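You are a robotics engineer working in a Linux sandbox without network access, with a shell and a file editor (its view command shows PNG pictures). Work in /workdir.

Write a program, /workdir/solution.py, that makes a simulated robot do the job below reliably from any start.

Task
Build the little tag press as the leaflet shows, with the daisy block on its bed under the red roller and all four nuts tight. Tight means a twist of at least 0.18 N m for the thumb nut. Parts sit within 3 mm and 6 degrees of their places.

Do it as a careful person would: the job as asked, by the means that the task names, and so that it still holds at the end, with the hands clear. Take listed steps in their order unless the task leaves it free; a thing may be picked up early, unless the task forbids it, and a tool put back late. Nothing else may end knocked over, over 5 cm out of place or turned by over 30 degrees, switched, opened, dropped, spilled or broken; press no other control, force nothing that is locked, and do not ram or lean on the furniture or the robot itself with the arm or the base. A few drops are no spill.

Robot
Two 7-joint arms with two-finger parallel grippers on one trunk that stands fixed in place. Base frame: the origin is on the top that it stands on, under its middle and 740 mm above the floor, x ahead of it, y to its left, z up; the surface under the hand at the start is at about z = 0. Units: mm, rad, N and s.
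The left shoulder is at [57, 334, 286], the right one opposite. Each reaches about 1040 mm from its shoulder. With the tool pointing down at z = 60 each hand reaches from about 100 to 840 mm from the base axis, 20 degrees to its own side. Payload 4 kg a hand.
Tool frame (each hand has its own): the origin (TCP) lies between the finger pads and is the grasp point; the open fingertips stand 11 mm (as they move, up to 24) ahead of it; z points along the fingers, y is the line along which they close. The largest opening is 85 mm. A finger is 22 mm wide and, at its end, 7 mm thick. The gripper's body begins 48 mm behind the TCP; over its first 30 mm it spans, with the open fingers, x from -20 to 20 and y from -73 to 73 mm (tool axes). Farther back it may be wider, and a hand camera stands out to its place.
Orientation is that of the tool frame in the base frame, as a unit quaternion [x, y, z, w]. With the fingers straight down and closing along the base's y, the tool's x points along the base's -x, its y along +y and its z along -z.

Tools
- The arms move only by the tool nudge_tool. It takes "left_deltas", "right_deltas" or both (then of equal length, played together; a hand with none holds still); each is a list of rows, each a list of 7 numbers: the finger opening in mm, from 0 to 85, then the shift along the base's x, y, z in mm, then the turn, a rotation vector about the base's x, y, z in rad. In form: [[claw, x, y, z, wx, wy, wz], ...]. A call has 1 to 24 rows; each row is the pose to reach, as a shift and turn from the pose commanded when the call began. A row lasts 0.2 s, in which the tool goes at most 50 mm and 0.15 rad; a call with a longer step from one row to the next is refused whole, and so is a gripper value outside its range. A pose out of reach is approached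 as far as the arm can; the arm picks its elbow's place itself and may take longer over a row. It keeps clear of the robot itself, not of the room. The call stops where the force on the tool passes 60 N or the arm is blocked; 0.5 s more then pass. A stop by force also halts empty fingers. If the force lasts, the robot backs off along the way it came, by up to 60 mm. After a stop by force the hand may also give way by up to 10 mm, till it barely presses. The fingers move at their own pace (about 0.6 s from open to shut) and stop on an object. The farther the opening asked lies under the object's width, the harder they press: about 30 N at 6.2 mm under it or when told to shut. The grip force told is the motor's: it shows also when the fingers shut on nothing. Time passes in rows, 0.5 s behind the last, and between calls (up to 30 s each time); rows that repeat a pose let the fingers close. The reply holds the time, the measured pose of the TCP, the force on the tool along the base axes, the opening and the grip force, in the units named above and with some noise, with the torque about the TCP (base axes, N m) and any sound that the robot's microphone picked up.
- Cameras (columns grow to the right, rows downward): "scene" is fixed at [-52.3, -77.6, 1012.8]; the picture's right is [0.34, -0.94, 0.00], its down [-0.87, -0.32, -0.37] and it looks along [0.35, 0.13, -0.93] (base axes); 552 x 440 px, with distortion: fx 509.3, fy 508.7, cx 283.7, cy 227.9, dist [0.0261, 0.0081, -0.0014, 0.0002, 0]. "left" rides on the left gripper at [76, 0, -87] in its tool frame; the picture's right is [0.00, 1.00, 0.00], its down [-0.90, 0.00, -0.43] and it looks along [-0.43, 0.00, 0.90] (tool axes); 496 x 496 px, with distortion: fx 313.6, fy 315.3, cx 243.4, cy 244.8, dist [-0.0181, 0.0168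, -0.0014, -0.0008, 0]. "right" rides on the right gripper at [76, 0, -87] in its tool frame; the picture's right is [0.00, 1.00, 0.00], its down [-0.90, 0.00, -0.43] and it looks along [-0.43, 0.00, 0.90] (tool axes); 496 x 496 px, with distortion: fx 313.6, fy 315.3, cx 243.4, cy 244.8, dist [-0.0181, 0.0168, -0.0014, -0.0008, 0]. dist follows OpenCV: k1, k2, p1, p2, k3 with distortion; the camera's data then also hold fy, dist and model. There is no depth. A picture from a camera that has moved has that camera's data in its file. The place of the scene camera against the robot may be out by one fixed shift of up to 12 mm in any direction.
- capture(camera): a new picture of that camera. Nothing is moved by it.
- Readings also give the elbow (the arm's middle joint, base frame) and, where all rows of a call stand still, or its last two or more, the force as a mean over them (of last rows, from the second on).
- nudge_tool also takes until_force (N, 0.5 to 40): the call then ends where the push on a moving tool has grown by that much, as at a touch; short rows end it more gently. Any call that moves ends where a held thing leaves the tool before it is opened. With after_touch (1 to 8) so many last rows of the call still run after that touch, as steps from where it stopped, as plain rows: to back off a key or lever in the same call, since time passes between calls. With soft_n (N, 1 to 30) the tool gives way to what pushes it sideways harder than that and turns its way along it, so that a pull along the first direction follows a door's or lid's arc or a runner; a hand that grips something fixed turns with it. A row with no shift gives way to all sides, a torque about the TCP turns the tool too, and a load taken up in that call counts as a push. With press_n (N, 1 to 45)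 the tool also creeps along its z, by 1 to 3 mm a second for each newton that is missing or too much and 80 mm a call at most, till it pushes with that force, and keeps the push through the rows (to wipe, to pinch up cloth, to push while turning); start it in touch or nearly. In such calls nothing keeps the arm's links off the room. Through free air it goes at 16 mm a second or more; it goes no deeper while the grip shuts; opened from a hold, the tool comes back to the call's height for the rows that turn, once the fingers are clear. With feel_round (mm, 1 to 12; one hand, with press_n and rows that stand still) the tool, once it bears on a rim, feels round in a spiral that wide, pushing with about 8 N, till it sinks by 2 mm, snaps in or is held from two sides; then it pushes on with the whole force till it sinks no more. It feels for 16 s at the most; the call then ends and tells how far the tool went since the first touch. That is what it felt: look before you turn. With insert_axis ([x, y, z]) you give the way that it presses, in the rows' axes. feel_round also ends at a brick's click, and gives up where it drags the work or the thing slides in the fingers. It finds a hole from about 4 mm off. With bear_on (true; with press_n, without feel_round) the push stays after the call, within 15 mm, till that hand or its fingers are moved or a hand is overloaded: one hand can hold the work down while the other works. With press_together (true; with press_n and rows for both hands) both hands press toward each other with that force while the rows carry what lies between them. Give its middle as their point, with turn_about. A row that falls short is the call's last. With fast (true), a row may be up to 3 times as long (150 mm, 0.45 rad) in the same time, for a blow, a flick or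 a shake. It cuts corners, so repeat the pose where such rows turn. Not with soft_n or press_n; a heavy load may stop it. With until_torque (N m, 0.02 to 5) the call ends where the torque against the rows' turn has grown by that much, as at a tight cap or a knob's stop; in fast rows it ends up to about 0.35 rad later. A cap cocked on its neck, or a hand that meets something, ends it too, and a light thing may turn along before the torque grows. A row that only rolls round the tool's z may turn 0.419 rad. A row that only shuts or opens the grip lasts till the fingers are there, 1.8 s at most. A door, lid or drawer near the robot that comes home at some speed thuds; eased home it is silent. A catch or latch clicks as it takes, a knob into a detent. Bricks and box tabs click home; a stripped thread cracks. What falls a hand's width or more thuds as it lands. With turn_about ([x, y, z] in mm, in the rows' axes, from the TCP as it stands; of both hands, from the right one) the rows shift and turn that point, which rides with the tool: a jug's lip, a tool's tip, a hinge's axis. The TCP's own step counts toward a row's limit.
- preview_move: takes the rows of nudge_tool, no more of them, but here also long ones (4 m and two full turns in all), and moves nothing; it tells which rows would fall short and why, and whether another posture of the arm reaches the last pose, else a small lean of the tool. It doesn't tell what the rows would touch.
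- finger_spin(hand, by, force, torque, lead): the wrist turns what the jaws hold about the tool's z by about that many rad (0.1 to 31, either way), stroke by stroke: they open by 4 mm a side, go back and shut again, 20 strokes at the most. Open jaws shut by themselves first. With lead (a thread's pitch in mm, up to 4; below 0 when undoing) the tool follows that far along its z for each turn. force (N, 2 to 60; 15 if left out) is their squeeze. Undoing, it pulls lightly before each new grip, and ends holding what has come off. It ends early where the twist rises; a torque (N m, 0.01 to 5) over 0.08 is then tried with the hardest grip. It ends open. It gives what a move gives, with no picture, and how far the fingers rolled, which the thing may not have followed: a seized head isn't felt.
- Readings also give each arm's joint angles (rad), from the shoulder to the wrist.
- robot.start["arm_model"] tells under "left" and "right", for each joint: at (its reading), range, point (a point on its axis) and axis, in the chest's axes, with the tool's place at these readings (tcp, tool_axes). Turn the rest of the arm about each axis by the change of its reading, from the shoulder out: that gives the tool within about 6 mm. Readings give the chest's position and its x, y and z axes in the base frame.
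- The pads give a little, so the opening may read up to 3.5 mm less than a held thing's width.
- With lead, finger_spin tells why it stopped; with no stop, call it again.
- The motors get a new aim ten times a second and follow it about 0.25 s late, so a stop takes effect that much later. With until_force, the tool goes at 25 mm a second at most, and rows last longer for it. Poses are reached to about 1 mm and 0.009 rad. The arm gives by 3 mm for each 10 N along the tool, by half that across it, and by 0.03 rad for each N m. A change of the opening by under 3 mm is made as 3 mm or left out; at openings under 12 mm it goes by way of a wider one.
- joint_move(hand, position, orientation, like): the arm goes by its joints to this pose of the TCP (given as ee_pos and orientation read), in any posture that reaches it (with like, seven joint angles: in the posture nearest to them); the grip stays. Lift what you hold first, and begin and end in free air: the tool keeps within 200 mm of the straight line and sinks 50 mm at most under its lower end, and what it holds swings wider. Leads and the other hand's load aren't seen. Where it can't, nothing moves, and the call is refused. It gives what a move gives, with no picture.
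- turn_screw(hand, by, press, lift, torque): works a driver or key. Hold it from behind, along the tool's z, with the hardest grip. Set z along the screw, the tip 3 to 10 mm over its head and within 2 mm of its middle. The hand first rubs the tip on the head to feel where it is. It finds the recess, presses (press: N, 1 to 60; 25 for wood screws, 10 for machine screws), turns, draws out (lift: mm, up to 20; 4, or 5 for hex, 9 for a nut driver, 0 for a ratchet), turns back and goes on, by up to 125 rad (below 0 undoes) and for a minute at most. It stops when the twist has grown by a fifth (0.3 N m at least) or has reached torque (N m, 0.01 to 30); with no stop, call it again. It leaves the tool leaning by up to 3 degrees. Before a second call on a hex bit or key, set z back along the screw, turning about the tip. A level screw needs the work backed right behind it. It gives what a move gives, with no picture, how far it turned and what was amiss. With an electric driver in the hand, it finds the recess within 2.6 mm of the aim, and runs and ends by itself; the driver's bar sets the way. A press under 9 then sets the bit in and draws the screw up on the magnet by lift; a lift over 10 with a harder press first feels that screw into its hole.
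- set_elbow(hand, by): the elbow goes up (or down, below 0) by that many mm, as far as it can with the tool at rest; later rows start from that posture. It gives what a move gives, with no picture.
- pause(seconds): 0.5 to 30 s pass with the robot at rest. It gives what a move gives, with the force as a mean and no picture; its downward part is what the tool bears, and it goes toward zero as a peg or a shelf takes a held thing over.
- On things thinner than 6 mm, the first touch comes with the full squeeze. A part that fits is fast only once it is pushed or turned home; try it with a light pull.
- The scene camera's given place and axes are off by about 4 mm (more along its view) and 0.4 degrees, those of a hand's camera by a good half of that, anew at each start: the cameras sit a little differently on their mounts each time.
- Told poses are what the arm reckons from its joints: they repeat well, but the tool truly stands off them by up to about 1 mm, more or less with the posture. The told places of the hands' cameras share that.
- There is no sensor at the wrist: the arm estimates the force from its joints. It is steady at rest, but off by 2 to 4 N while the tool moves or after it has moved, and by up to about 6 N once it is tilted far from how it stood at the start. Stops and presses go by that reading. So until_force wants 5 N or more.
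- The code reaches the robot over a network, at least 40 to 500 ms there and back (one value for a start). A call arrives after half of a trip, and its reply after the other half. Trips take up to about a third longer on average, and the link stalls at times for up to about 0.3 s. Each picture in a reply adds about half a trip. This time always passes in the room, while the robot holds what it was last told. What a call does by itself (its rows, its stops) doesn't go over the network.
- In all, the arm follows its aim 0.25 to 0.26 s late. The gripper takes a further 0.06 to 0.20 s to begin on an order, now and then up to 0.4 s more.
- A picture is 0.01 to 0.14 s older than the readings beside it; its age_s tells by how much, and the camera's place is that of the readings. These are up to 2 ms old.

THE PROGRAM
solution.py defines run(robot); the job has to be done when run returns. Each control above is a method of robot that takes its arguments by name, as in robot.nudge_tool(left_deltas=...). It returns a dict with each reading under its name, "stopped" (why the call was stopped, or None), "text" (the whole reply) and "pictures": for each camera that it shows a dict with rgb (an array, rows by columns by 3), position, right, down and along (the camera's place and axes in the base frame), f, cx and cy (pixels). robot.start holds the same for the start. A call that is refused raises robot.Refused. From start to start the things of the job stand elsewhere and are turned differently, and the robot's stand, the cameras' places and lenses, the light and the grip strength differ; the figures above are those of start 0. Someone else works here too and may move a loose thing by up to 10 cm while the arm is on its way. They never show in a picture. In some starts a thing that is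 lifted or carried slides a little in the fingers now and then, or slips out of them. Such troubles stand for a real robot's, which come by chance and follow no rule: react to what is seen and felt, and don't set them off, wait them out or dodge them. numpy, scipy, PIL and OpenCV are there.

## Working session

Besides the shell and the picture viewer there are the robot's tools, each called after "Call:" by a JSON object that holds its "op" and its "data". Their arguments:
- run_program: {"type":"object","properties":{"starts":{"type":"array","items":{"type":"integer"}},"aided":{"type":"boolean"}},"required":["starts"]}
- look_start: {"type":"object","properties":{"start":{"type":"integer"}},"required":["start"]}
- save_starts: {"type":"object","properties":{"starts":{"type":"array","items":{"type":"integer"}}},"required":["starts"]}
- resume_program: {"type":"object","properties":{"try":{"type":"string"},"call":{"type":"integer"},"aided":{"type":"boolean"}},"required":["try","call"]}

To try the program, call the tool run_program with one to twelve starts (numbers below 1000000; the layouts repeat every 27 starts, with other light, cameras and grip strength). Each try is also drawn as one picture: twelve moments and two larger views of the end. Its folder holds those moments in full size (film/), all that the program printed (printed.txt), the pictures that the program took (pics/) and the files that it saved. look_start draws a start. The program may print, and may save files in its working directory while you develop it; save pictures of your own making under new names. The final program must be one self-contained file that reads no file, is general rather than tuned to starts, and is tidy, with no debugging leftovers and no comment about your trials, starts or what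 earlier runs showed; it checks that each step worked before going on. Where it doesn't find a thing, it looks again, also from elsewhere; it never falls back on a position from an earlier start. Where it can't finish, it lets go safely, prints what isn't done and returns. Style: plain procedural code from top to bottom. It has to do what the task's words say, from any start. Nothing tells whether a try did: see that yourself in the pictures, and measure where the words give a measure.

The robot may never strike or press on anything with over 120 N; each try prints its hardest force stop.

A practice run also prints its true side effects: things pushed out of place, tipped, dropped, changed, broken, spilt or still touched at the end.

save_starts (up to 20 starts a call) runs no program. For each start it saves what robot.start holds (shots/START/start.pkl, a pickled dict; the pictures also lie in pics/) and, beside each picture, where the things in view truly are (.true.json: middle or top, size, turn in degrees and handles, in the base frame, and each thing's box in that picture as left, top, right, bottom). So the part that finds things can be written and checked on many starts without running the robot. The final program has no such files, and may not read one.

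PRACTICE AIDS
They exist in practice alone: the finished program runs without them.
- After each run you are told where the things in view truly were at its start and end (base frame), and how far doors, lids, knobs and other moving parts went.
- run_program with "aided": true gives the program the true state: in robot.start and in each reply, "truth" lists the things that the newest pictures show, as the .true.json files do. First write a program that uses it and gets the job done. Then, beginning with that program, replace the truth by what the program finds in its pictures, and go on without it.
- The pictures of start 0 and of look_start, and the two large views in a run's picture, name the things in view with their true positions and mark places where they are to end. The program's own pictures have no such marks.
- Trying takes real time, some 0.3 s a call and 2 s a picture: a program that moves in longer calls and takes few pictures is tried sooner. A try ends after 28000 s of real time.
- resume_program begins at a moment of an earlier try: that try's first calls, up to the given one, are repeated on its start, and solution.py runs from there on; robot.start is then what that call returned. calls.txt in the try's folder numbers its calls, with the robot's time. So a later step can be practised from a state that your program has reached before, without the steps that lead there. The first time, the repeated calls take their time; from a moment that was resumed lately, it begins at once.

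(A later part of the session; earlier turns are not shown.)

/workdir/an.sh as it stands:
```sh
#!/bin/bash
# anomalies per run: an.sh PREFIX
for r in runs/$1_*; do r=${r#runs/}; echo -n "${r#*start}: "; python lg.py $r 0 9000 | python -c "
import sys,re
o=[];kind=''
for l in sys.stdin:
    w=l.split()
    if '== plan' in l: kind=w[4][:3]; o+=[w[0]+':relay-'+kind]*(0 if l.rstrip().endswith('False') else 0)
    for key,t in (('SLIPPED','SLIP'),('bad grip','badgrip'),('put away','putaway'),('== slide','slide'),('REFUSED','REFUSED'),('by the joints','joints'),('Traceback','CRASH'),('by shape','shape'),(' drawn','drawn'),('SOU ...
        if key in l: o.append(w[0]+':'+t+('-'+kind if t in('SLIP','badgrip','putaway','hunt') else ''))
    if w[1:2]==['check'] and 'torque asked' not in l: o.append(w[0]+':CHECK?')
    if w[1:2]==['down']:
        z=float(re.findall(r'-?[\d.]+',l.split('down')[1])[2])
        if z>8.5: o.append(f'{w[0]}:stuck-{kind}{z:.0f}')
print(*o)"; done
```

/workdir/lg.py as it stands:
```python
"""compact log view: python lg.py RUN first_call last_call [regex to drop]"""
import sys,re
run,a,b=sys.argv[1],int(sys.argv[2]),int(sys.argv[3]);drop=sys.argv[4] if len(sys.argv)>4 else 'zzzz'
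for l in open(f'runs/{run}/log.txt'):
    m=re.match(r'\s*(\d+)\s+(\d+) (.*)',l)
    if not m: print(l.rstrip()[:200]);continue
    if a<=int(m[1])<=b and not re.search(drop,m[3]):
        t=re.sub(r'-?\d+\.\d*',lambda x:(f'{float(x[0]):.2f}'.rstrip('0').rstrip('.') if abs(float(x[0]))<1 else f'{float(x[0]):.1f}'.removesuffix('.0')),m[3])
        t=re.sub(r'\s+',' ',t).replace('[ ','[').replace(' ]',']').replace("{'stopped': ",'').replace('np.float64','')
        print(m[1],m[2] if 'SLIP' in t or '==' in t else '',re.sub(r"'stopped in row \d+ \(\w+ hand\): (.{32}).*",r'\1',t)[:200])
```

Call:
{"op": "run_program", "data": {"starts": [120,121,122,125,127,131,133,134,112,116,126,109]}}

```text
start 120: the program ran to its end; ended at 2328 s after 1171 calls; force stops 0; side effects: none; picture: runs/030_start120/film.png
truly, at the start (base frame, mm): tag press base middle [285.0, -87.0, 69.0], turned -93.0 degrees; side frame middle [349.0, 114.0, 50.0], turned -44.0 degrees; bearing block middle [170.0, 36.0, 25.0], turned -166.0 degrees; pressure block middle [411.0, -8.0, 9.0], turned -111.0 degrees; bridge bar middle [411.0, -118.0, 5.0], turned -134.0 degrees; side frame middle [394.0, -501.0, 50.0], turned -117.0 degrees; bearing block middle [165.0, -217.0, 25.0], turned -161.0 degrees; pressure block middle [480.0, -461.0, 9.0], turned 169.0 degrees; bridge bar middle [574.0, -359.0, 5.0], turned -168.0 degrees; steel roller middle [401.0, 199.0, 21.0], turned -87.0 degrees; rubber roller middle [398.0, 267.0, 22.0], turned -87.0 degrees; press bed middle [228.0, -414.0, 7.0], turned 168.0 degrees; daisy relief block middle [406.0, -205.0, 9.0], turned -57.0 degrees; thumb nut middle [144.0, -164.0, 8.0], turned -176.0 degrees; thumb nut middle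 [123.0, -42.0, 8.0], turned -148.0 degrees; thumb nut middle [358.0, -333.0, 8.0], turned -60.0 degrees
truly, at the end (base frame, mm): tag press base middle [285.0, -87.0, 69.0], turned -93.0 degrees; side frame middle [336.0, -90.0, 67.0], turned -93.0 degrees; bearing block middle [236.0, -85.0, 72.0], turned 87.0 degrees; pressure block middle [336.0, -91.0, 107.0], turned -93.0 degrees; bridge bar middle [236.0, -84.0, 122.0], turned 86.0 degrees; side frame middle [236.0, -85.0, 67.0], turned 87.0 degrees; bearing block middle [336.0, -91.0, 72.0], turned 87.0 degrees; pressure block middle [236.0, -85.0, 107.0], turned -93.0 degrees; bridge bar middle [336.0, -90.0, 122.0], turned -94.0 degrees; steel roller middle [286.0, -87.0, 37.0], turned -93.0 degrees; rubber roller middle [285.0, -87.0, 96.0], turned 87.0 degrees; press bed middle [285.0, -88.0, 59.0], turned -93.0 degrees; daisy relief block middle [285.0, -87.0, 71.0], turned -93.0 degrees; thumb nut middle [234.0, -111.0, 140.0], turned -51.0 degrees; thumb nut middle [337.0, -63.0, 140.0], turned -170.0 degrees; thumb nut middle [237.0, -57.0, 140.0], turned -1.0 degrees
The press is built.

start 121: the program ran to its end; ended at 457 s after 181 calls; force stops 0; side effects: none; picture: runs/030_start121/film.png
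truly, at the start (base frame, mm): tag press base middle [295.0, 55.0, 69.0], turned -90.0 degrees; side frame middle [60.0, 162.0, 50.0], turned 132.0 degrees; bearing block middle [163.0, 50.0, 25.0], turned 68.0 degrees; pressure block middle [552.0, 325.0, 9.0], turned 155.0 degrees; bridge bar middle [416.0, 145.0, 5.0], turned -136.0 degrees; side frame middle [466.0, -377.0, 50.0], turned -150.0 degrees; bearing block middle [415.0, 218.0, 25.0], turned 2.0 degrees; pressure block middle [263.0, 221.0, 9.0], turned -42.0 degrees; bridge bar middle [288.0, -329.0, 5.0], turned -175.0 degrees; steel roller middle [346.0, 366.0, 21.0], turned -106.0 degrees; rubber roller middle [364.0, 432.0, 22.0], turned -106.0 degrees; press bed middle [330.0, -99.0, 7.0], turned -172.0 degrees; daisy relief block middle [416.0, -245.0, 9.0], turned -153.0 degrees; thumb nut middle [326.0, -261.0, 8.0], turned 107.0 degrees; thumb nut middle [93.0, -66.0, 8.0], turned 114.0 degrees; thumb nut middle [276.0, -197.0, 8.0], turned 9.0 degrees
truly, at the end (base frame, mm): tag press base middle [295.0, 55.0, 69.0], turned -90.0 degrees; side frame middle [346.0, 56.0, 67.0], turned 90.0 degrees; bearing block middle [163.0, 50.0, 25.0], turned 68.0 degrees; pressure block middle [552.0, 325.0, 9.0], turned 155.0 degrees; bridge bar middle [416.0, 145.0, 5.0], turned -136.0 degrees; side frame middle [245.0, 56.0, 67.0], turned -90.0 degrees; bearing block middle [415.0, 218.0, 25.0], turned 2.0 degrees; pressure block middle [263.0, 221.0, 9.0], turned -42.0 degrees; bridge bar middle [288.0, -329.0, 5.0], turned -175.0 degrees; steel roller middle [296.0, 55.0, 37.0], turned 90.0 degrees; rubber roller middle [364.0, 432.0, 22.0], turned -106.0 degrees; press bed middle [295.0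, 56.0, 59.0], turned -90.0 degrees; daisy relief block middle [317.0, 34.0, 75.0], turned 90.0 degrees; thumb nut middle [326.0, -261.0, 8.0], turned 107.0 degrees; thumb nut middle [93.0, -66.0, 8.0], turned 114.0 degrees; thumb nut middle [276.0, -197.0, 8.0], turned 9.0 degrees
Stopped: no hand can take a daisy block. Not done: daisy block, bearing block, bearing block, rubber roller, pressure block, pressure block, bridge bar, bridge bar, thumb nut, thumb nut, thumb nut, thumb nut

start 122: the program ran to its end; ended at 1196 s after 531 calls; force stops 0; side effects: none; picture: runs/030_start122/film.png
truly, at the start (base frame, mm): tag press base middle [188.0, -46.0, 69.0], turned -161.0 degrees; side frame middle [417.0, 469.0, 50.0], turned -19.0 degrees; bearing block middle [354.0, -101.0, 25.0], turned 134.0 degrees; pressure block middle [418.0, 187.0, 9.0], turned -177.0 degrees; bridge bar middle [323.0, 176.0, 5.0], turned 53.0 degrees; side frame middle [294.0, -222.0, 50.0], turned 5.0 degrees; bearing block middle [335.0, -40.0, 25.0], turned 100.0 degrees; pressure block middle [412.0, -382.0, 9.0], turned -145.0 degrees; bridge bar middle [185.0, -222.0, 5.0], turned -20.0 degrees; steel roller middle [323.0, 295.0, 21.0], turned -89.0 degrees; rubber roller middle [321.0, 363.0, 22.0], turned -89.0 degrees; press bed middle [319.0, -501.0, 7.0], turned 10.0 degrees; daisy relief block middle [405.0, -231.0, 9.0], turned 151.0 degrees; thumb nut middle [383.0, -32.0, 8.0], turned 160.0 degrees; thumb nut middle [309.0, -332.0, 8.0], turned 77.0 degrees; thumb nut middle [568.0, -329.0, 8.0], turned 64.0 degrees
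truly, at the end (base frame, mm): tag press base middle [188.0, -46.0, 69.0], turned -161.0 degrees; side frame middle [204.0, -93.0, 67.0], turned -161.0 degrees; bearing block middle [204.0, -93.0, 72.0], turned 19.0 degrees; pressure block middle [204.0, -93.0, 107.0], turned -161.0 degrees; bridge bar middle [323.0, 176.0, 5.0], turned 53.0 degrees; side frame middle [172.0, 1.0, 67.0], turned 19.0 degrees; bearing block middle [171.0, 1.0, 72.0], turned -161.0 degrees; pressure block middle [284.0, -64.0, 28.0], turned -34.0 degrees; bridge bar middle [185.0, -222.0, 5.0], turned -20.0 degrees; steel roller middle [188.0, -46.0, 37.0], turned 19.0 degrees; rubber roller middle [188.0, -47.0, 96.0], turned 4.0 degrees; press bed middle [188.0, -46.0, 59.0], turned -161.0 degrees; daisy relief block middle [188.0, -47.0, 71.0], turned 19.0 degrees; thumb nut middle [383.0, -32.0, 8.0], turned 160.0 degrees; thumb nut middle [308.0, -334.0, 8.0], turned 72.0 degrees; thumb nut middle [568.0, -329.0, 8.0], turned 64.0 degrees
Stopped: a pressure block can't be found. Not done: pressure block, bridge bar, bridge bar, thumb nut, thumb nut, thumb nut, thumb nut

start 125: the program ran to its end; ended at 1102 s after 412 calls; force stops 0; side effects: none; picture: runs/030_start125/film.png
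truly, at the start (base frame, mm): tag press base middle [222.0, -18.0, 69.0], turned 9.0 degrees; side frame middle [111.0, 235.0, 50.0], turned 162.0 degrees; bearing block middle [375.0, -45.0, 25.0], turned 63.0 degrees; pressure block middle [528.0, 314.0, 9.0], turned -90.0 degrees; bridge bar middle [341.0, 108.0, 5.0], turned 166.0 degrees; side frame middle [360.0, -195.0, 50.0], turned -113.0 degrees; bearing block middle [480.0, -323.0, 25.0], turned 30.0 degrees; pressure block middle [201.0, -438.0, 9.0], turned 96.0 degrees; bridge bar middle [436.0, -29.0, 5.0], turned -82.0 degrees; steel roller middle [365.0, 277.0, 21.0], turned -90.0 degrees; rubber roller middle [365.0, 345.0, 22.0], turned -90.0 degrees; press bed middle [347.0, -331.0, 7.0], turned -92.0 degrees; daisy relief block middle [288.0, -156.0, 9.0], turned 172.0 degrees; thumb nut middle [145.0, -155.0, 8.0], turned -127.0 degrees; thumb nut middle [397.0, -112.0, 8.0], turned -43.0 degrees; thumb nut middle [272.0, -276.0, 8.0], turned 55.0 degrees
truly, at the end (base frame, mm): tag press base middle [222.0, -18.0, 69.0], turned 9.0 degrees; side frame middle [214.0, 32.0, 67.0], turned 10.0 degrees; bearing block middle [375.0, -45.0, 25.0], turned 63.0 degrees; pressure block middle [528.0, 314.0, 9.0], turned -90.0 degrees; bridge bar middle [341.0, 108.0, 5.0], turned 166.0 degrees; side frame middle [230.0, -67.0, 67.0], turned -171.0 degrees; bearing block middle [480.0, -323.0, 25.0], turned 30.0 degrees; pressure block middle [201.0, -438.0, 9.0], turned 96.0 degrees; bridge bar middle [436.0, -29.0, 5.0], turned -82.0 degrees; steel roller middle [141.0, 304.0, 15.0], turned 133.0 degrees; rubber roller middle [365.0, 345.0, 22.0], turned -90.0 degrees; press bed middle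 [347.0, -331.0, 7.0], turned -92.0 degrees; daisy relief block middle [288.0, -156.0, 9.0], turned 172.0 degrees; thumb nut middle [145.0, -155.0, 8.0], turned -127.0 degrees; thumb nut middle [397.0, -112.0, 8.0], turned -43.0 degrees; thumb nut middle [272.0, -276.0, 8.0], turned 55.0 degrees
Stopped: no hand can take a steel roller. Not done: steel roller, press bed, daisy block, bearing block, bearing block, rubber roller, pressure block, pressure block, bridge bar, bridge bar, thumb nut, thumb nut, thumb nut, thumb nut

start 127: the program ran to its end; ended at 992 s after 579 calls; force stops 0; side effects: none; picture: runs/030_start127/film.png
truly, at the start (base frame, mm): tag press base middle [341.0, 90.0, 69.0], turned -104.0 degrees; side frame middle [514.0, 475.0, 50.0], turned -106.0 degrees; bearing block middle [420.0, 252.0, 25.0], turned -152.0 degrees; pressure block middle [59.0, 62.0, 9.0], turned 72.0 degrees; bridge bar middle [215.0, 186.0, 5.0], turned -92.0 degrees; side frame middle [383.0, -228.0, 50.0], turned -137.0 degrees; bearing block middle [434.0, -83.0, 25.0], turned -172.0 degrees; pressure block middle [274.0, -213.0, 9.0], turned 76.0 degrees; bridge bar middle [187.0, 75.0, 5.0], turned -113.0 degrees; steel roller middle [278.0, 353.0, 21.0], turned -64.0 degrees; rubber roller middle [248.0, 414.0, 22.0], turned -64.0 degrees; press bed middle [268.0, -385.0, 7.0], turned -94.0 degrees; daisy relief block middle [281.0, -90.0, 9.0], turned 152.0 degrees; thumb nut middle [445.0, -146.0, 8.0], turned 61.0 degrees; thumb nut middle [414.0, -400.0, 8.0], turned -103.0 degrees; thumb nut middle [198.0, -155.0, 8.0], turned 79.0 degrees
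truly, at the end (base frame, mm): tag press base middle [341.0, 90.0, 69.0], turned -104.0 degrees; side frame middle [390.0, 78.0, 67.0], turned -103.0 degrees; bearing block middle [292.0, 101.0, 72.0], turned -104.0 degrees; pressure block middle [293.0, 102.0, 107.0], turned 77.0 degrees; bridge bar middle [389.0, 77.0, 122.0], turned -104.0 degrees; side frame middle [293.0, 102.0, 67.0], turned 76.0 degrees; bearing block middle [390.0, 78.0, 72.0], turned -103.0 degrees; pressure block middle [390.0, 78.0, 107.0], turned 76.0 degrees; bridge bar middle [292.0, 101.0, 122.0], turned -104.0 degrees; steel roller middle [342.0, 89.0, 37.0], turned 76.0 degrees; rubber roller middle [342.0, 89.0, 96.0], turned -104.0 degrees; press bed middle [341.0, 90.0, 59.0], turned 77.0 degrees; daisy relief block middle [341.0, 90.0, 71.0], turned -103.0 degrees; thumb nut middle [383.0, 52.0, 140.0], turned -142.0 degrees; thumb nut middle [396.0, 104.0, 140.0], turned -25.0 degrees; thumb nut middle [286.0, 75.0, 140.0], turned -116.0 degrees
The press is built.

start 131: the program ran to its end; ended at 1444 s after 834 calls; force stops 0; side effects: none; picture: runs/030_start131/film.png
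truly, at the start (base frame, mm): tag press base middle [357.0, 95.0, 69.0], turned 90.0 degrees; side frame middle [127.0, 196.0, 50.0], turned -114.0 degrees; bearing block middle [444.0, 368.0, 25.0], turned 62.0 degrees; pressure block middle [347.0, 227.0, 9.0], turned -178.0 degrees; bridge bar middle [378.0, 534.0, 5.0], turned 168.0 degrees; side frame middle [210.0, -163.0, 50.0], turned -62.0 degrees; bearing block middle [362.0, -361.0, 25.0], turned -75.0 degrees; pressure block middle [491.0, -191.0, 9.0], turned 76.0 degrees; bridge bar middle [373.0, 307.0, 5.0], turned 173.0 degrees; steel roller middle [306.0, 395.0, 21.0], turned -95.0 degrees; rubber roller middle [312.0, 463.0, 22.0], turned -95.0 degrees; press bed middle [390.0, -150.0, 7.0], turned 112.0 degrees; daisy relief block middle [581.0, -190.0, 9.0], turned 20.0 degrees; thumb nut middle [137.0, -63.0, 8.0], turned 135.0 degrees; thumb nut middle [373.0, -288.0, 8.0], turned 21.0 degrees; thumb nut middle [566.0, -349.0, 8.0], turned -113.0 degrees
truly, at the end (base frame, mm): tag press base middle [357.0, 95.0, 69.0], turned 90.0 degrees; side frame middle [408.0, 94.0, 67.0], turned -90.0 degrees; bearing block middle [408.0, 94.0, 72.0], turned -91.0 degrees; pressure block middle [308.0, 95.0, 107.0], turned -90.0 degrees; bridge bar middle [408.0, 95.0, 122.0], turned -90.0 degrees; side frame middle [308.0, 95.0, 67.0], turned 90.0 degrees; bearing block middle [307.0, 95.0, 72.0], turned -90.0 degrees; pressure block middle [408.0, 94.0, 107.0], turned 90.0 degrees; bridge bar middle [308.0, 95.0, 122.0], turned 90.0 degrees; steel roller middle [358.0, 94.0, 37.0], turned -90.0 degrees; rubber roller middle [358.0, 95.0, 96.0], turned -90.0 degrees; press bed middle [357.0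, 95.0, 59.0], turned -90.0 degrees; daisy relief block middle [357.0, 96.0, 71.0], turned 90.0 degrees; thumb nut middle [408.0, 122.0, 140.0], turned 165.0 degrees; thumb nut middle [307.0, 68.0, 140.0], turned -160.0 degrees; thumb nut middle [308.0, 122.0, 140.0], turned -20.0 degrees
The press is built.

start 133: the program ran to its end; ended at 1111 s after 649 calls; force stops 0; side effects: none; picture: runs/030_start133/film.png
truly, at the start (base frame, mm): tag press base middle [295.0, -99.0, 69.0], turned 38.0 degrees; side frame middle [99.0, -30.0, 50.0], turned 120.0 degrees; bearing block middle [186.0, 56.0, 25.0], turned 32.0 degrees; pressure block middle [204.0, -312.0, 9.0], turned 170.0 degrees; bridge bar middle [134.0, -183.0, 5.0], turned 76.0 degrees; side frame middle [530.0, -472.0, 50.0], turned -107.0 degrees; bearing block middle [195.0, -20.0, 25.0], turned 85.0 degrees; pressure block middle [318.0, -252.0, 9.0], turned -118.0 degrees; bridge bar middle [237.0, -418.0, 5.0], turned -73.0 degrees; steel roller middle [130.0, 129.0, 21.0], turned -54.0 degrees; rubber roller middle [90.0, 183.0, 22.0], turned -54.0 degrees; press bed middle [451.0, -291.0, 7.0], turned -58.0 degrees; daisy relief block middle [640.0, -401.0, 9.0], turned 9.0 degrees; thumb nut middle [609.0, -509.0, 8.0], turned 18.0 degrees; thumb nut middle [664.0, -203.0, 8.0], turned 34.0 degrees; thumb nut middle [272.0, -360.0, 8.0], turned 117.0 degrees
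truly, at the end (base frame, mm): tag press base middle [295.0, -99.0, 69.0], turned 38.0 degrees; side frame middle [265.0, -59.0, 67.0], turned 38.0 degrees; bearing block middle [327.0, -139.0, 72.0], turned 37.0 degrees; pressure block middle [266.0, -59.0, 107.0], turned 38.0 degrees; bridge bar middle [327.0, -138.0, 122.0], turned 38.0 degrees; side frame middle [327.0, -138.0, 67.0], turned -142.0 degrees; bearing block middle [266.0, -59.0, 72.0], turned -142.0 degrees; pressure block middle [327.0, -139.0, 107.0], turned -143.0 degrees; bridge bar middle [266.0, -59.0, 122.0], turned -142.0 degrees; steel roller middle [296.0, -98.0, 37.0], turned 38.0 degrees; rubber roller middle [296.0, -98.0, 96.0], turned 37.0 degrees; press bed middle [296.0, -99.0, 59.0], turned 38.0 degrees; daisy relief block middle [296.0, -98.0, 71.0], turned -142.0 degrees; thumb nut middle [244.0, -76.0, 140.0], turned -34.0 degrees; thumb nut middle [286.0, -43.0, 140.0], turned -167.0 degrees; thumb nut middle [347.0, -122.0, 140.0], turned 157.0 degrees
The press is built.

start 134: the program ran to its end; ended at 1172 s after 690 calls; force stops 0; side effects: none; picture: runs/030_start134/film.png
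truly, at the start (base frame, mm): tag press base middle [222.0, -13.0, 69.0], turned -2.0 degrees; side frame middle [598.0, 306.0, 50.0], turned 85.0 degrees; bearing block middle [354.0, 482.0, 25.0], turned -96.0 degrees; pressure block middle [224.0, 148.0, 9.0], turned -117.0 degrees; bridge bar middle [168.0, 265.0, 5.0], turned -37.0 degrees; side frame middle [104.0, -219.0, 50.0], turned 85.0 degrees; bearing block middle [479.0, -370.0, 25.0], turned -140.0 degrees; pressure block middle [399.0, -184.0, 9.0], turned -28.0 degrees; bridge bar middle [257.0, -229.0, 5.0], turned -21.0 degrees; steel roller middle [338.0, 297.0, 21.0], turned -94.0 degrees; rubber roller middle [344.0, 365.0, 22.0], turned -94.0 degrees; press bed middle [409.0, -367.0, 7.0], turned -87.0 degrees; daisy relief block middle [546.0, -247.0, 9.0], turned -145.0 degrees; thumb nut middle [409.0, -117.0, 8.0], turned -161.0 degrees; thumb nut middle [316.0, 106.0, 8.0], turned -7.0 degrees; thumb nut middle [252.0, -144.0, 8.0], turned -35.0 degrees
truly, at the end (base frame, mm): tag press base middle [222.0, -13.0, 69.0], turned -2.0 degrees; side frame middle [220.0, -63.0, 67.0], turned -2.0 degrees; bearing block middle [224.0, 37.0, 72.0], turned 178.0 degrees; pressure block middle [224.0, 37.0, 107.0], turned -2.0 degrees; bridge bar middle [221.0, -62.0, 122.0], turned -2.0 degrees; side frame middle [224.0, 37.0, 67.0], turned -2.0 degrees; bearing block middle [220.0, -63.0, 72.0], turned -2.0 degrees; pressure block middle [220.0, -64.0, 107.0], turned 178.0 degrees; bridge bar middle [224.0, 37.0, 122.0], turned 178.0 degrees; steel roller middle [222.0, -13.0, 37.0], turned -2.0 degrees; rubber roller middle [222.0, -14.0, 96.0], turned 178.0 degrees; press bed middle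 [222.0, -13.0, 59.0], turned -2.0 degrees; daisy relief block middle [222.0, -12.0, 71.0], turned -2.0 degrees; thumb nut middle [250.0, 36.0, 140.0], turned 14.0 degrees; thumb nut middle [193.0, -62.0, 140.0], turned -7.0 degrees; thumb nut middle [196.0, 38.0, 140.0], turned 51.0 degrees
The press is built.

start 112: the program ran to its end; ended at 1372 s after 753 calls; force stops 0; side effects: none; picture: runs/030_start112/film.png
truly, at the start (base frame, mm): tag press base middle [215.0, 68.0, 69.0], turned -1.0 degrees; side frame middle [335.0, 222.0, 50.0], turned -91.0 degrees; bearing block middle [246.0, 312.0, 25.0], turned -83.0 degrees; bridge bar middle [55.0, 215.0, 5.0], turned 70.0 degrees; side frame middle [292.0, -83.0, 50.0], turned 76.0 degrees; bearing block middle [405.0, 178.0, 25.0], turned 63.0 degrees; pressure block middle [314.0, -378.0, 9.0], turned -108.0 degrees; bridge bar middle [169.0, -40.0, 5.0], turned -176.0 degrees; steel roller middle [327.0, 443.0, 21.0], turned -95.0 degrees; rubber roller middle [333.0, 511.0, 22.0], turned -95.0 degrees; press bed middle [365.0, -230.0, 7.0], turned -90.0 degrees; daisy relief block middle [476.0, -160.0, 9.0], turned 42.0 degrees; thumb nut middle [441.0, -43.0, 8.0], turned -13.0 degrees; thumb nut middle [374.0, 71.0, 8.0], turned -41.0 degrees; thumb nut middle [488.0, -261.0, 8.0], turned 148.0 degrees; thumb nut middle [170.0, -171.0, 8.0], turned 133.0 degrees
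truly, at the end (base frame, mm): tag press base middle [215.0, 68.0, 69.0], turned 0.0 degrees; side frame middle [215.0, 119.0, 67.0], turned 0.0 degrees; pressure block middle [215.0, 118.0, 107.0], turned 180.0 degrees; bridge bar middle [215.0, 19.0, 122.0], turned -180.0 degrees; side frame middle [215.0, 18.0, 67.0], turned 0.0 degrees; bearing block middle [215.0, 18.0, 72.0], turned 180.0 degrees; pressure block middle [215.0, 18.0, 107.0], turned 180.0 degrees; bridge bar middle [216.0, 119.0, 122.0], turned 180.0 degrees; rubber roller middle [215.0, 67.0, 96.0], turned 180.0 degrees; press bed middle [215.0, 68.0, 59.0], turned 0.0 degrees; daisy relief block middle [215.0, 68.0, 71.0], turned -180.0 degrees; thumb nut middle [187.0, 18.0, 140.0], turned -103.0 degrees; thumb nut middle [242.0, 118.0, 140.0], turned -44.0 degrees; thumb nut middle [241.0, 18.0, 140.0], turned -122.0 degrees; thumb nut middle [188.0, 118.0, 140.0], turned 133.0 degrees; tea tin middle [277.0, -630.0, 32.0], turned -90.0 degrees
The press is built.

start 116: the program ran to its end; ended at 1704 s after 998 calls; force stops 0; side effects: none; picture: runs/030_start116/film.png
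truly, at the start (base frame, mm): tag press base middle [295.0, 84.0, 69.0], turned -4.0 degrees; side frame middle [399.0, 304.0, 50.0], turned -140.0 degrees; bearing block middle [124.0, 222.0, 25.0], turned -172.0 degrees; pressure block middle [348.0, 226.0, 9.0], turned -110.0 degrees; bridge bar middle [173.0, 329.0, 5.0], turned -168.0 degrees; side frame middle [393.0, -44.0, 50.0], turned -31.0 degrees; bearing block middle [213.0, -151.0, 25.0], turned 70.0 degrees; pressure block middle [331.0, -252.0, 9.0], turned 4.0 degrees; bridge bar middle [212.0, -80.0, 5.0], turned 24.0 degrees; steel roller middle [289.0, 419.0, 21.0], turned -68.0 degrees; rubber roller middle [263.0, 482.0, 22.0], turned -68.0 degrees; press bed middle [423.0, -261.0, 7.0], turned -75.0 degrees; thumb nut middle [302.0, -140.0, 8.0], turned -160.0 degrees; thumb nut middle [297.0, -38.0, 8.0], turned 120.0 degrees; thumb nut middle [570.0, -143.0, 8.0], turned 89.0 degrees; leaflet middle [569.0, 106.0, 133.0], turned -88.0 degrees
truly, at the end (base frame, mm): tag press base middle [295.0, 85.0, 69.0], turned -4.0 degrees; side frame middle [290.0, 35.0, 67.0], turned -5.0 degrees; bearing block middle [290.0, 35.0, 72.0], turned 175.0 degrees; pressure block middle [299.0, 135.0, 107.0], turned 176.0 degrees; bridge bar middle [298.0, 135.0, 122.0], turned 176.0 degrees; side frame middle [299.0, 135.0, 67.0], turned 176.0 degrees; bearing block middle [299.0, 135.0, 72.0], turned 175.0 degrees; pressure block middle [290.0, 35.0, 107.0], turned 175.0 degrees; bridge bar middle [290.0, 35.0, 122.0], turned -5.0 degrees; rubber roller middle [295.0, 84.0, 96.0], turned 175.0 degrees; press bed middle [294.0, 85.0, 59.0], turned 175.0 degrees; daisy relief block middle [294.0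, 85.0, 71.0], turned 175.0 degrees; thumb nut middle [326.0, 132.0, 140.0], turned 18.0 degrees; thumb nut middle [318.0, 33.0, 140.0], turned 114.0 degrees; thumb nut middle [272.0, 136.0, 140.0], turned 171.0 degrees; thumb nut middle [264.0, 37.0, 140.0], turned 104.0 degrees
The press is built.

start 126: the program ran to its end; ended at 1286 s after 754 calls; force stops 0; side effects: none; picture: runs/030_start126/film.png
truly, at the start (base frame, mm): tag press base middle [299.0, -22.0, 69.0], turned 26.0 degrees; side frame middle [492.0, 321.0, 50.0], turned -142.0 degrees; bearing block middle [367.0, 136.0, 25.0], turned 93.0 degrees; pressure block middle [156.0, 140.0, 9.0], turned 135.0 degrees; bridge bar middle [265.0, 198.0, 5.0], turned 107.0 degrees; side frame middle [192.0, -452.0, 50.0], turned 70.0 degrees; bearing block middle [196.0, -252.0, 25.0], turned -179.0 degrees; pressure block middle [288.0, -429.0, 9.0], turned -36.0 degrees; bridge bar middle [117.0, -120.0, 5.0], turned -113.0 degrees; steel roller middle [330.0, 314.0, 21.0], turned -102.0 degrees; rubber roller middle [344.0, 380.0, 22.0], turned -102.0 degrees; press bed middle [393.0, -286.0, 7.0], turned -83.0 degrees; daisy relief block middle [530.0, -279.0, 9.0], turned -80.0 degrees; thumb nut middle [466.0, -372.0, 8.0], turned 13.0 degrees; thumb nut middle [381.0, -423.0, 8.0], turned 160.0 degrees; thumb nut middle [96.0, -195.0, 8.0], turned 132.0 degrees
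truly, at the end (base frame, mm): tag press base middle [299.0, -21.0, 69.0], turned 26.0 degrees; side frame middle [322.0, -66.0, 67.0], turned 26.0 degrees; bearing block middle [278.0, 24.0, 72.0], turned 26.0 degrees; pressure block middle [322.0, -66.0, 107.0], turned 26.0 degrees; bridge bar middle [322.0, -66.0, 122.0], turned 26.0 degrees; side frame middle [278.0, 23.0, 67.0], turned -154.0 degrees; bearing block middle [322.0, -66.0, 72.0], turned -154.0 degrees; pressure block middle [278.0, 24.0, 107.0], turned -154.0 degrees; bridge bar middle [278.0, 24.0, 122.0], turned -154.0 degrees; steel roller middle [300.0, -22.0, 37.0], turned -154.0 degrees; rubber roller middle [301.0, -22.0, 96.0], turned -154.0 degrees; press bed middle [300.0, -21.0, 59.0], turned -154.0 degrees; daisy relief block middle [299.0, -22.0, 71.0], turned 26.0 degrees; thumb nut middle [346.0, -54.0, 140.0], turned 159.0 degrees; thumb nut middle [297.0, -78.0, 140.0], turned -84.0 degrees; thumb nut middle [302.0, 35.0, 140.0], turned -111.0 degrees
The press is built.

start 109: the program ran to its end; ended at 1971 s after 1145 calls; force stops 0; side effects: none; picture: runs/030_start109/film.png
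truly, at the start (base frame, mm): tag press base middle [505.0, 305.0, 69.0], turned 180.0 degrees; side frame middle [701.0, 421.0, 50.0], turned 54.0 degrees; bearing block middle [451.0, 171.0, 25.0], turned 32.0 degrees; pressure block middle [660.0, 267.0, 9.0], turned -127.0 degrees; bridge bar middle [608.0, 460.0, 5.0], turned 19.0 degrees; bearing block middle [369.0, 172.0, 25.0], turned 9.0 degrees; pressure block middle [479.0, 456.0, 9.0], turned -69.0 degrees; bridge bar middle [340.0, 317.0, 5.0], turned -132.0 degrees; steel roller middle [850.0, 269.0, 21.0], turned -152.0 degrees; rubber roller middle [910.0, 301.0, 22.0], turned -152.0 degrees; press bed middle [115.0, 204.0, 7.0], turned 176.0 degrees; daisy relief block middle [239.0, 141.0, 9.0], turned -82.0 degrees; thumb nut middle [361.0, 423.0, 8.0], turned -97.0 degrees; thumb nut middle [268.0, 260.0, 8.0], turned -99.0 degrees; thumb nut middle [20.0, 98.0, 8.0], turned -105.0 degrees; thumb nut middle [319.0, 199.0, 8.0], turned 148.0 degrees
truly, at the end (base frame, mm): tag press base middle [505.0, 305.0, 69.0], turned 180.0 degrees; side frame middle [506.0, 255.0, 67.0], turned 0.0 degrees; bearing block middle [506.0, 355.0, 72.0], turned 0.0 degrees; pressure block middle [506.0, 355.0, 107.0], turned -180.0 degrees; bridge bar middle [506.0, 255.0, 122.0], turned 0.0 degrees; side frame middle [506.0, 355.0, 67.0], turned -180.0 degrees; bearing block middle [506.0, 255.0, 72.0], turned -180.0 degrees; pressure block middle [506.0, 255.0, 107.0], turned 180.0 degrees; bridge bar middle [506.0, 355.0, 122.0], turned 179.0 degrees; steel roller middle [506.0, 306.0, 37.0], turned -180.0 degrees; rubber roller middle [506.0, 305.0, 96.0], turned 0.0 degrees; press bed middle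 [505.0, 305.0, 59.0], turned 0.0 degrees; daisy relief block middle [506.0, 305.0, 71.0], turned -180.0 degrees; thumb nut middle [478.0, 255.0, 140.0], turned 87.0 degrees; thumb nut middle [532.0, 255.0, 140.0], turned -114.0 degrees; thumb nut middle [478.0, 355.0, 140.0], turned -103.0 degrees
The press is built.
```

```bash
cd /workdir; ./an.sh 030; grep -c TURNED runs/030_*/log.txt; grep TURNED runs/030_*/log.txt
```

```text
109: 80:test 81:sound 81:SLIP-fra 89:hunt-fra 222:SLIP-bed 229:hunt-bed 272:test 273:sound 273:SLIP-bed 279:hunt-bed 348:test 349:sound 349:SLIP-dai 356:hunt-dai 419:SLIP-dai 427:hunt-dai 498:test 499:sound 499:SLIP-bea 506:hunt-bea 526:hunt-bea 603:SLIP-bea 610:hunt-bea 632:SLIP-bea 639:hunt-bea 766:test 767:sound 767:SLIP-pre 774:hunt-pre 902:SLIP-nut 909:hunt-nut 934:SLIP-nut 941:hunt-nut 978:SLIP-nut 985:hunt-nut 1057:test 1058:SLIP-nut 1069:hunt-nut 1130:drawn 1139:drawn
112: 66:test 67:SLIP-fra 75:hunt-fra 123:test 124:SLIP-bed 131:hunt-bed 303:test 304:SLIP-bea 311:hunt-bea 408:stuck-pre12 444:test 445:sound 445:SLIP-pre 452:hunt-pre 590:test 591:SLIP-bar 598:hunt-bar 737:drawn 746:drawn
116: 35:test 36:SLIP-fra 48:hunt-fra 74:stuck-fra16 83:stuck-fra17 92:stuck-fra17 99:stuck-fra122 101:putaway-fra 125:stuck-fra18 134:stuck-fra17 143:stuck-fra17 152:stuck-fra16 154:putaway-fra 172:SLIP-fra 179:hunt-fra 212:stuck-fra16 221:stuck-fra16 286:test 287:SLIP-fra 295:hunt-fra 314:SLIP-fra 321:hunt-fra 385:stuck-fra121 495:test 496:sound 496:SLIP-dai 503:hunt-dai 546:test 547:SLIP-bea 554:hunt-bea 696:badgrip-pre 703:hunt-pre 765:stuck-pre12 774:stuck-pre11 963:stuck-nut12 982:drawn 991:drawn
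120: 92:test 93:SLIP-ste 100:hunt-ste 144:SLIP-bed 151:hunt-bed 189:drawn 203:test 204:sound 204:SLIP-dai 211:hunt-dai 226:badgrip-dai 233:hunt-dai 275:test 276:SLIP-bea 283:hunt-bea 428:stuck-pre9 437:stuck-pre9 446:stuck-pre9 448:putaway-pre 472:stuck-pre9 481:stuck-pre9 489:stuck-pre16 498:stuck-pre9 500:putaway-pre 555:stuck-pre11 639:test 640:SLIP-bar 647:hunt-bar 696:test 697:sound 697:SLIP-nut 705:hunt-nut 806:test 807:SLIP-nut 814:hunt-nut 892:slide 906:hunt-nut 958:joints 960:REFUSED 961:REFUSED 961:putaway-nut 961:joints 963:REFUSED 964:REFUSED 964:joints 966:REFUSED 967:REFUSED 967:joints 969:REFUSED 970:REFUSED 970:joints 972:REFUSED 973:REFUSED 973:joints 975:REFUSED 976:REFUSED 983:joints 992:hunt-nut 1038:test 1039:SLIP-nut 1050:hunt-nut 1154:drawn 1163:drawn
121: 111:badgrip-bed 118:hunt-bed 162:test 163:sound 163:SLIP-dai 170:hunt-dai
122: 38:test 39:sound 39:SLIP-fra 46:hunt-fra 194:test 195:SLIP-bed 202:hunt-bed 327:test 328:SLIP-rub 335:hunt-rub 401:test 402:SLIP-pre 409:hunt-pre 420:joints 422:REFUSED 423:REFUSED 441:hunt-pre 462:hunt-pre 470:joints 472:REFUSED 473:joints 494:hunt-pre 517:hunt-pre 529:hunt-pre
125: 36:test 37:SLIP-fra 44:hunt-fra 113:test 114:sound 114:SLIP-ste 121:hunt-ste 160:hunt-ste 206:hunt-ste 220:hunt-ste 241:hunt-ste 257:slide 264:short 276:hunt-ste 312:slide 315:short 325:hunt-ste 356:slide 376:hunt-ste
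126: 154:badgrip-dai 161:hunt-dai 217:test 218:SLIP-bea 225:hunt-bea 329:test 330:SLIP-rub 337:hunt-rub 386:test 387:SLIP-pre 394:hunt-pre 481:test 482:SLIP-bar 489:hunt-bar 537:test 538:SLIP-bar 545:hunt-bar 628:test 629:SLIP-nut 636:hunt-nut 739:drawn 748:drawn
127: 245:test 246:SLIP-rub 253:hunt-rub 358:test 359:SLIP-bar 366:hunt-bar 469:hunt-nut 564:drawn 573:drawn
131: 34:test 35:SLIP-fra 47:hunt-fra 266:test 267:SLIP-bea 275:hunt-bea 458:test 459:SLIP-bar 467:hunt-bar 533:SLIP-nut 540:hunt-nut 590:test 591:sound 591:SLIP-nut 598:hunt-nut 668:SLIP-nut 675:hunt-nut 813:drawn 826:drawn
133: 179:drawn 268:drawn 398:test 399:SLIP-bar 410:hunt-bar 458:test 459:SLIP-nut 466:hunt-nut 497:stuck-nut9 531:stuck-nut10 633:drawn 642:drawn
134: 183:drawn 303:test 304:SLIP-pre 314:hunt-pre 362:test 363:sound 363:SLIP-pre 370:hunt-pre 382:badgrip-pre 389:hunt-pre 467:stuck-pre9 489:test 490:SLIP-bar 501:hunt-bar 675:drawn 684:drawn
runs/030_start109/log.txt:0
runs/030_start112/log.txt:0
runs/030_start116/log.txt:0
runs/030_start120/log.txt:0
runs/030_start121/log.txt:0
runs/030_start122/log.txt:0
runs/030_start125/log.txt:0
runs/030_start126/log.txt:0
runs/030_start127/log.txt:0
runs/030_start131/log.txt:0
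runs/030_start133/log.txt:0
runs/030_start134/log.txt:0
```

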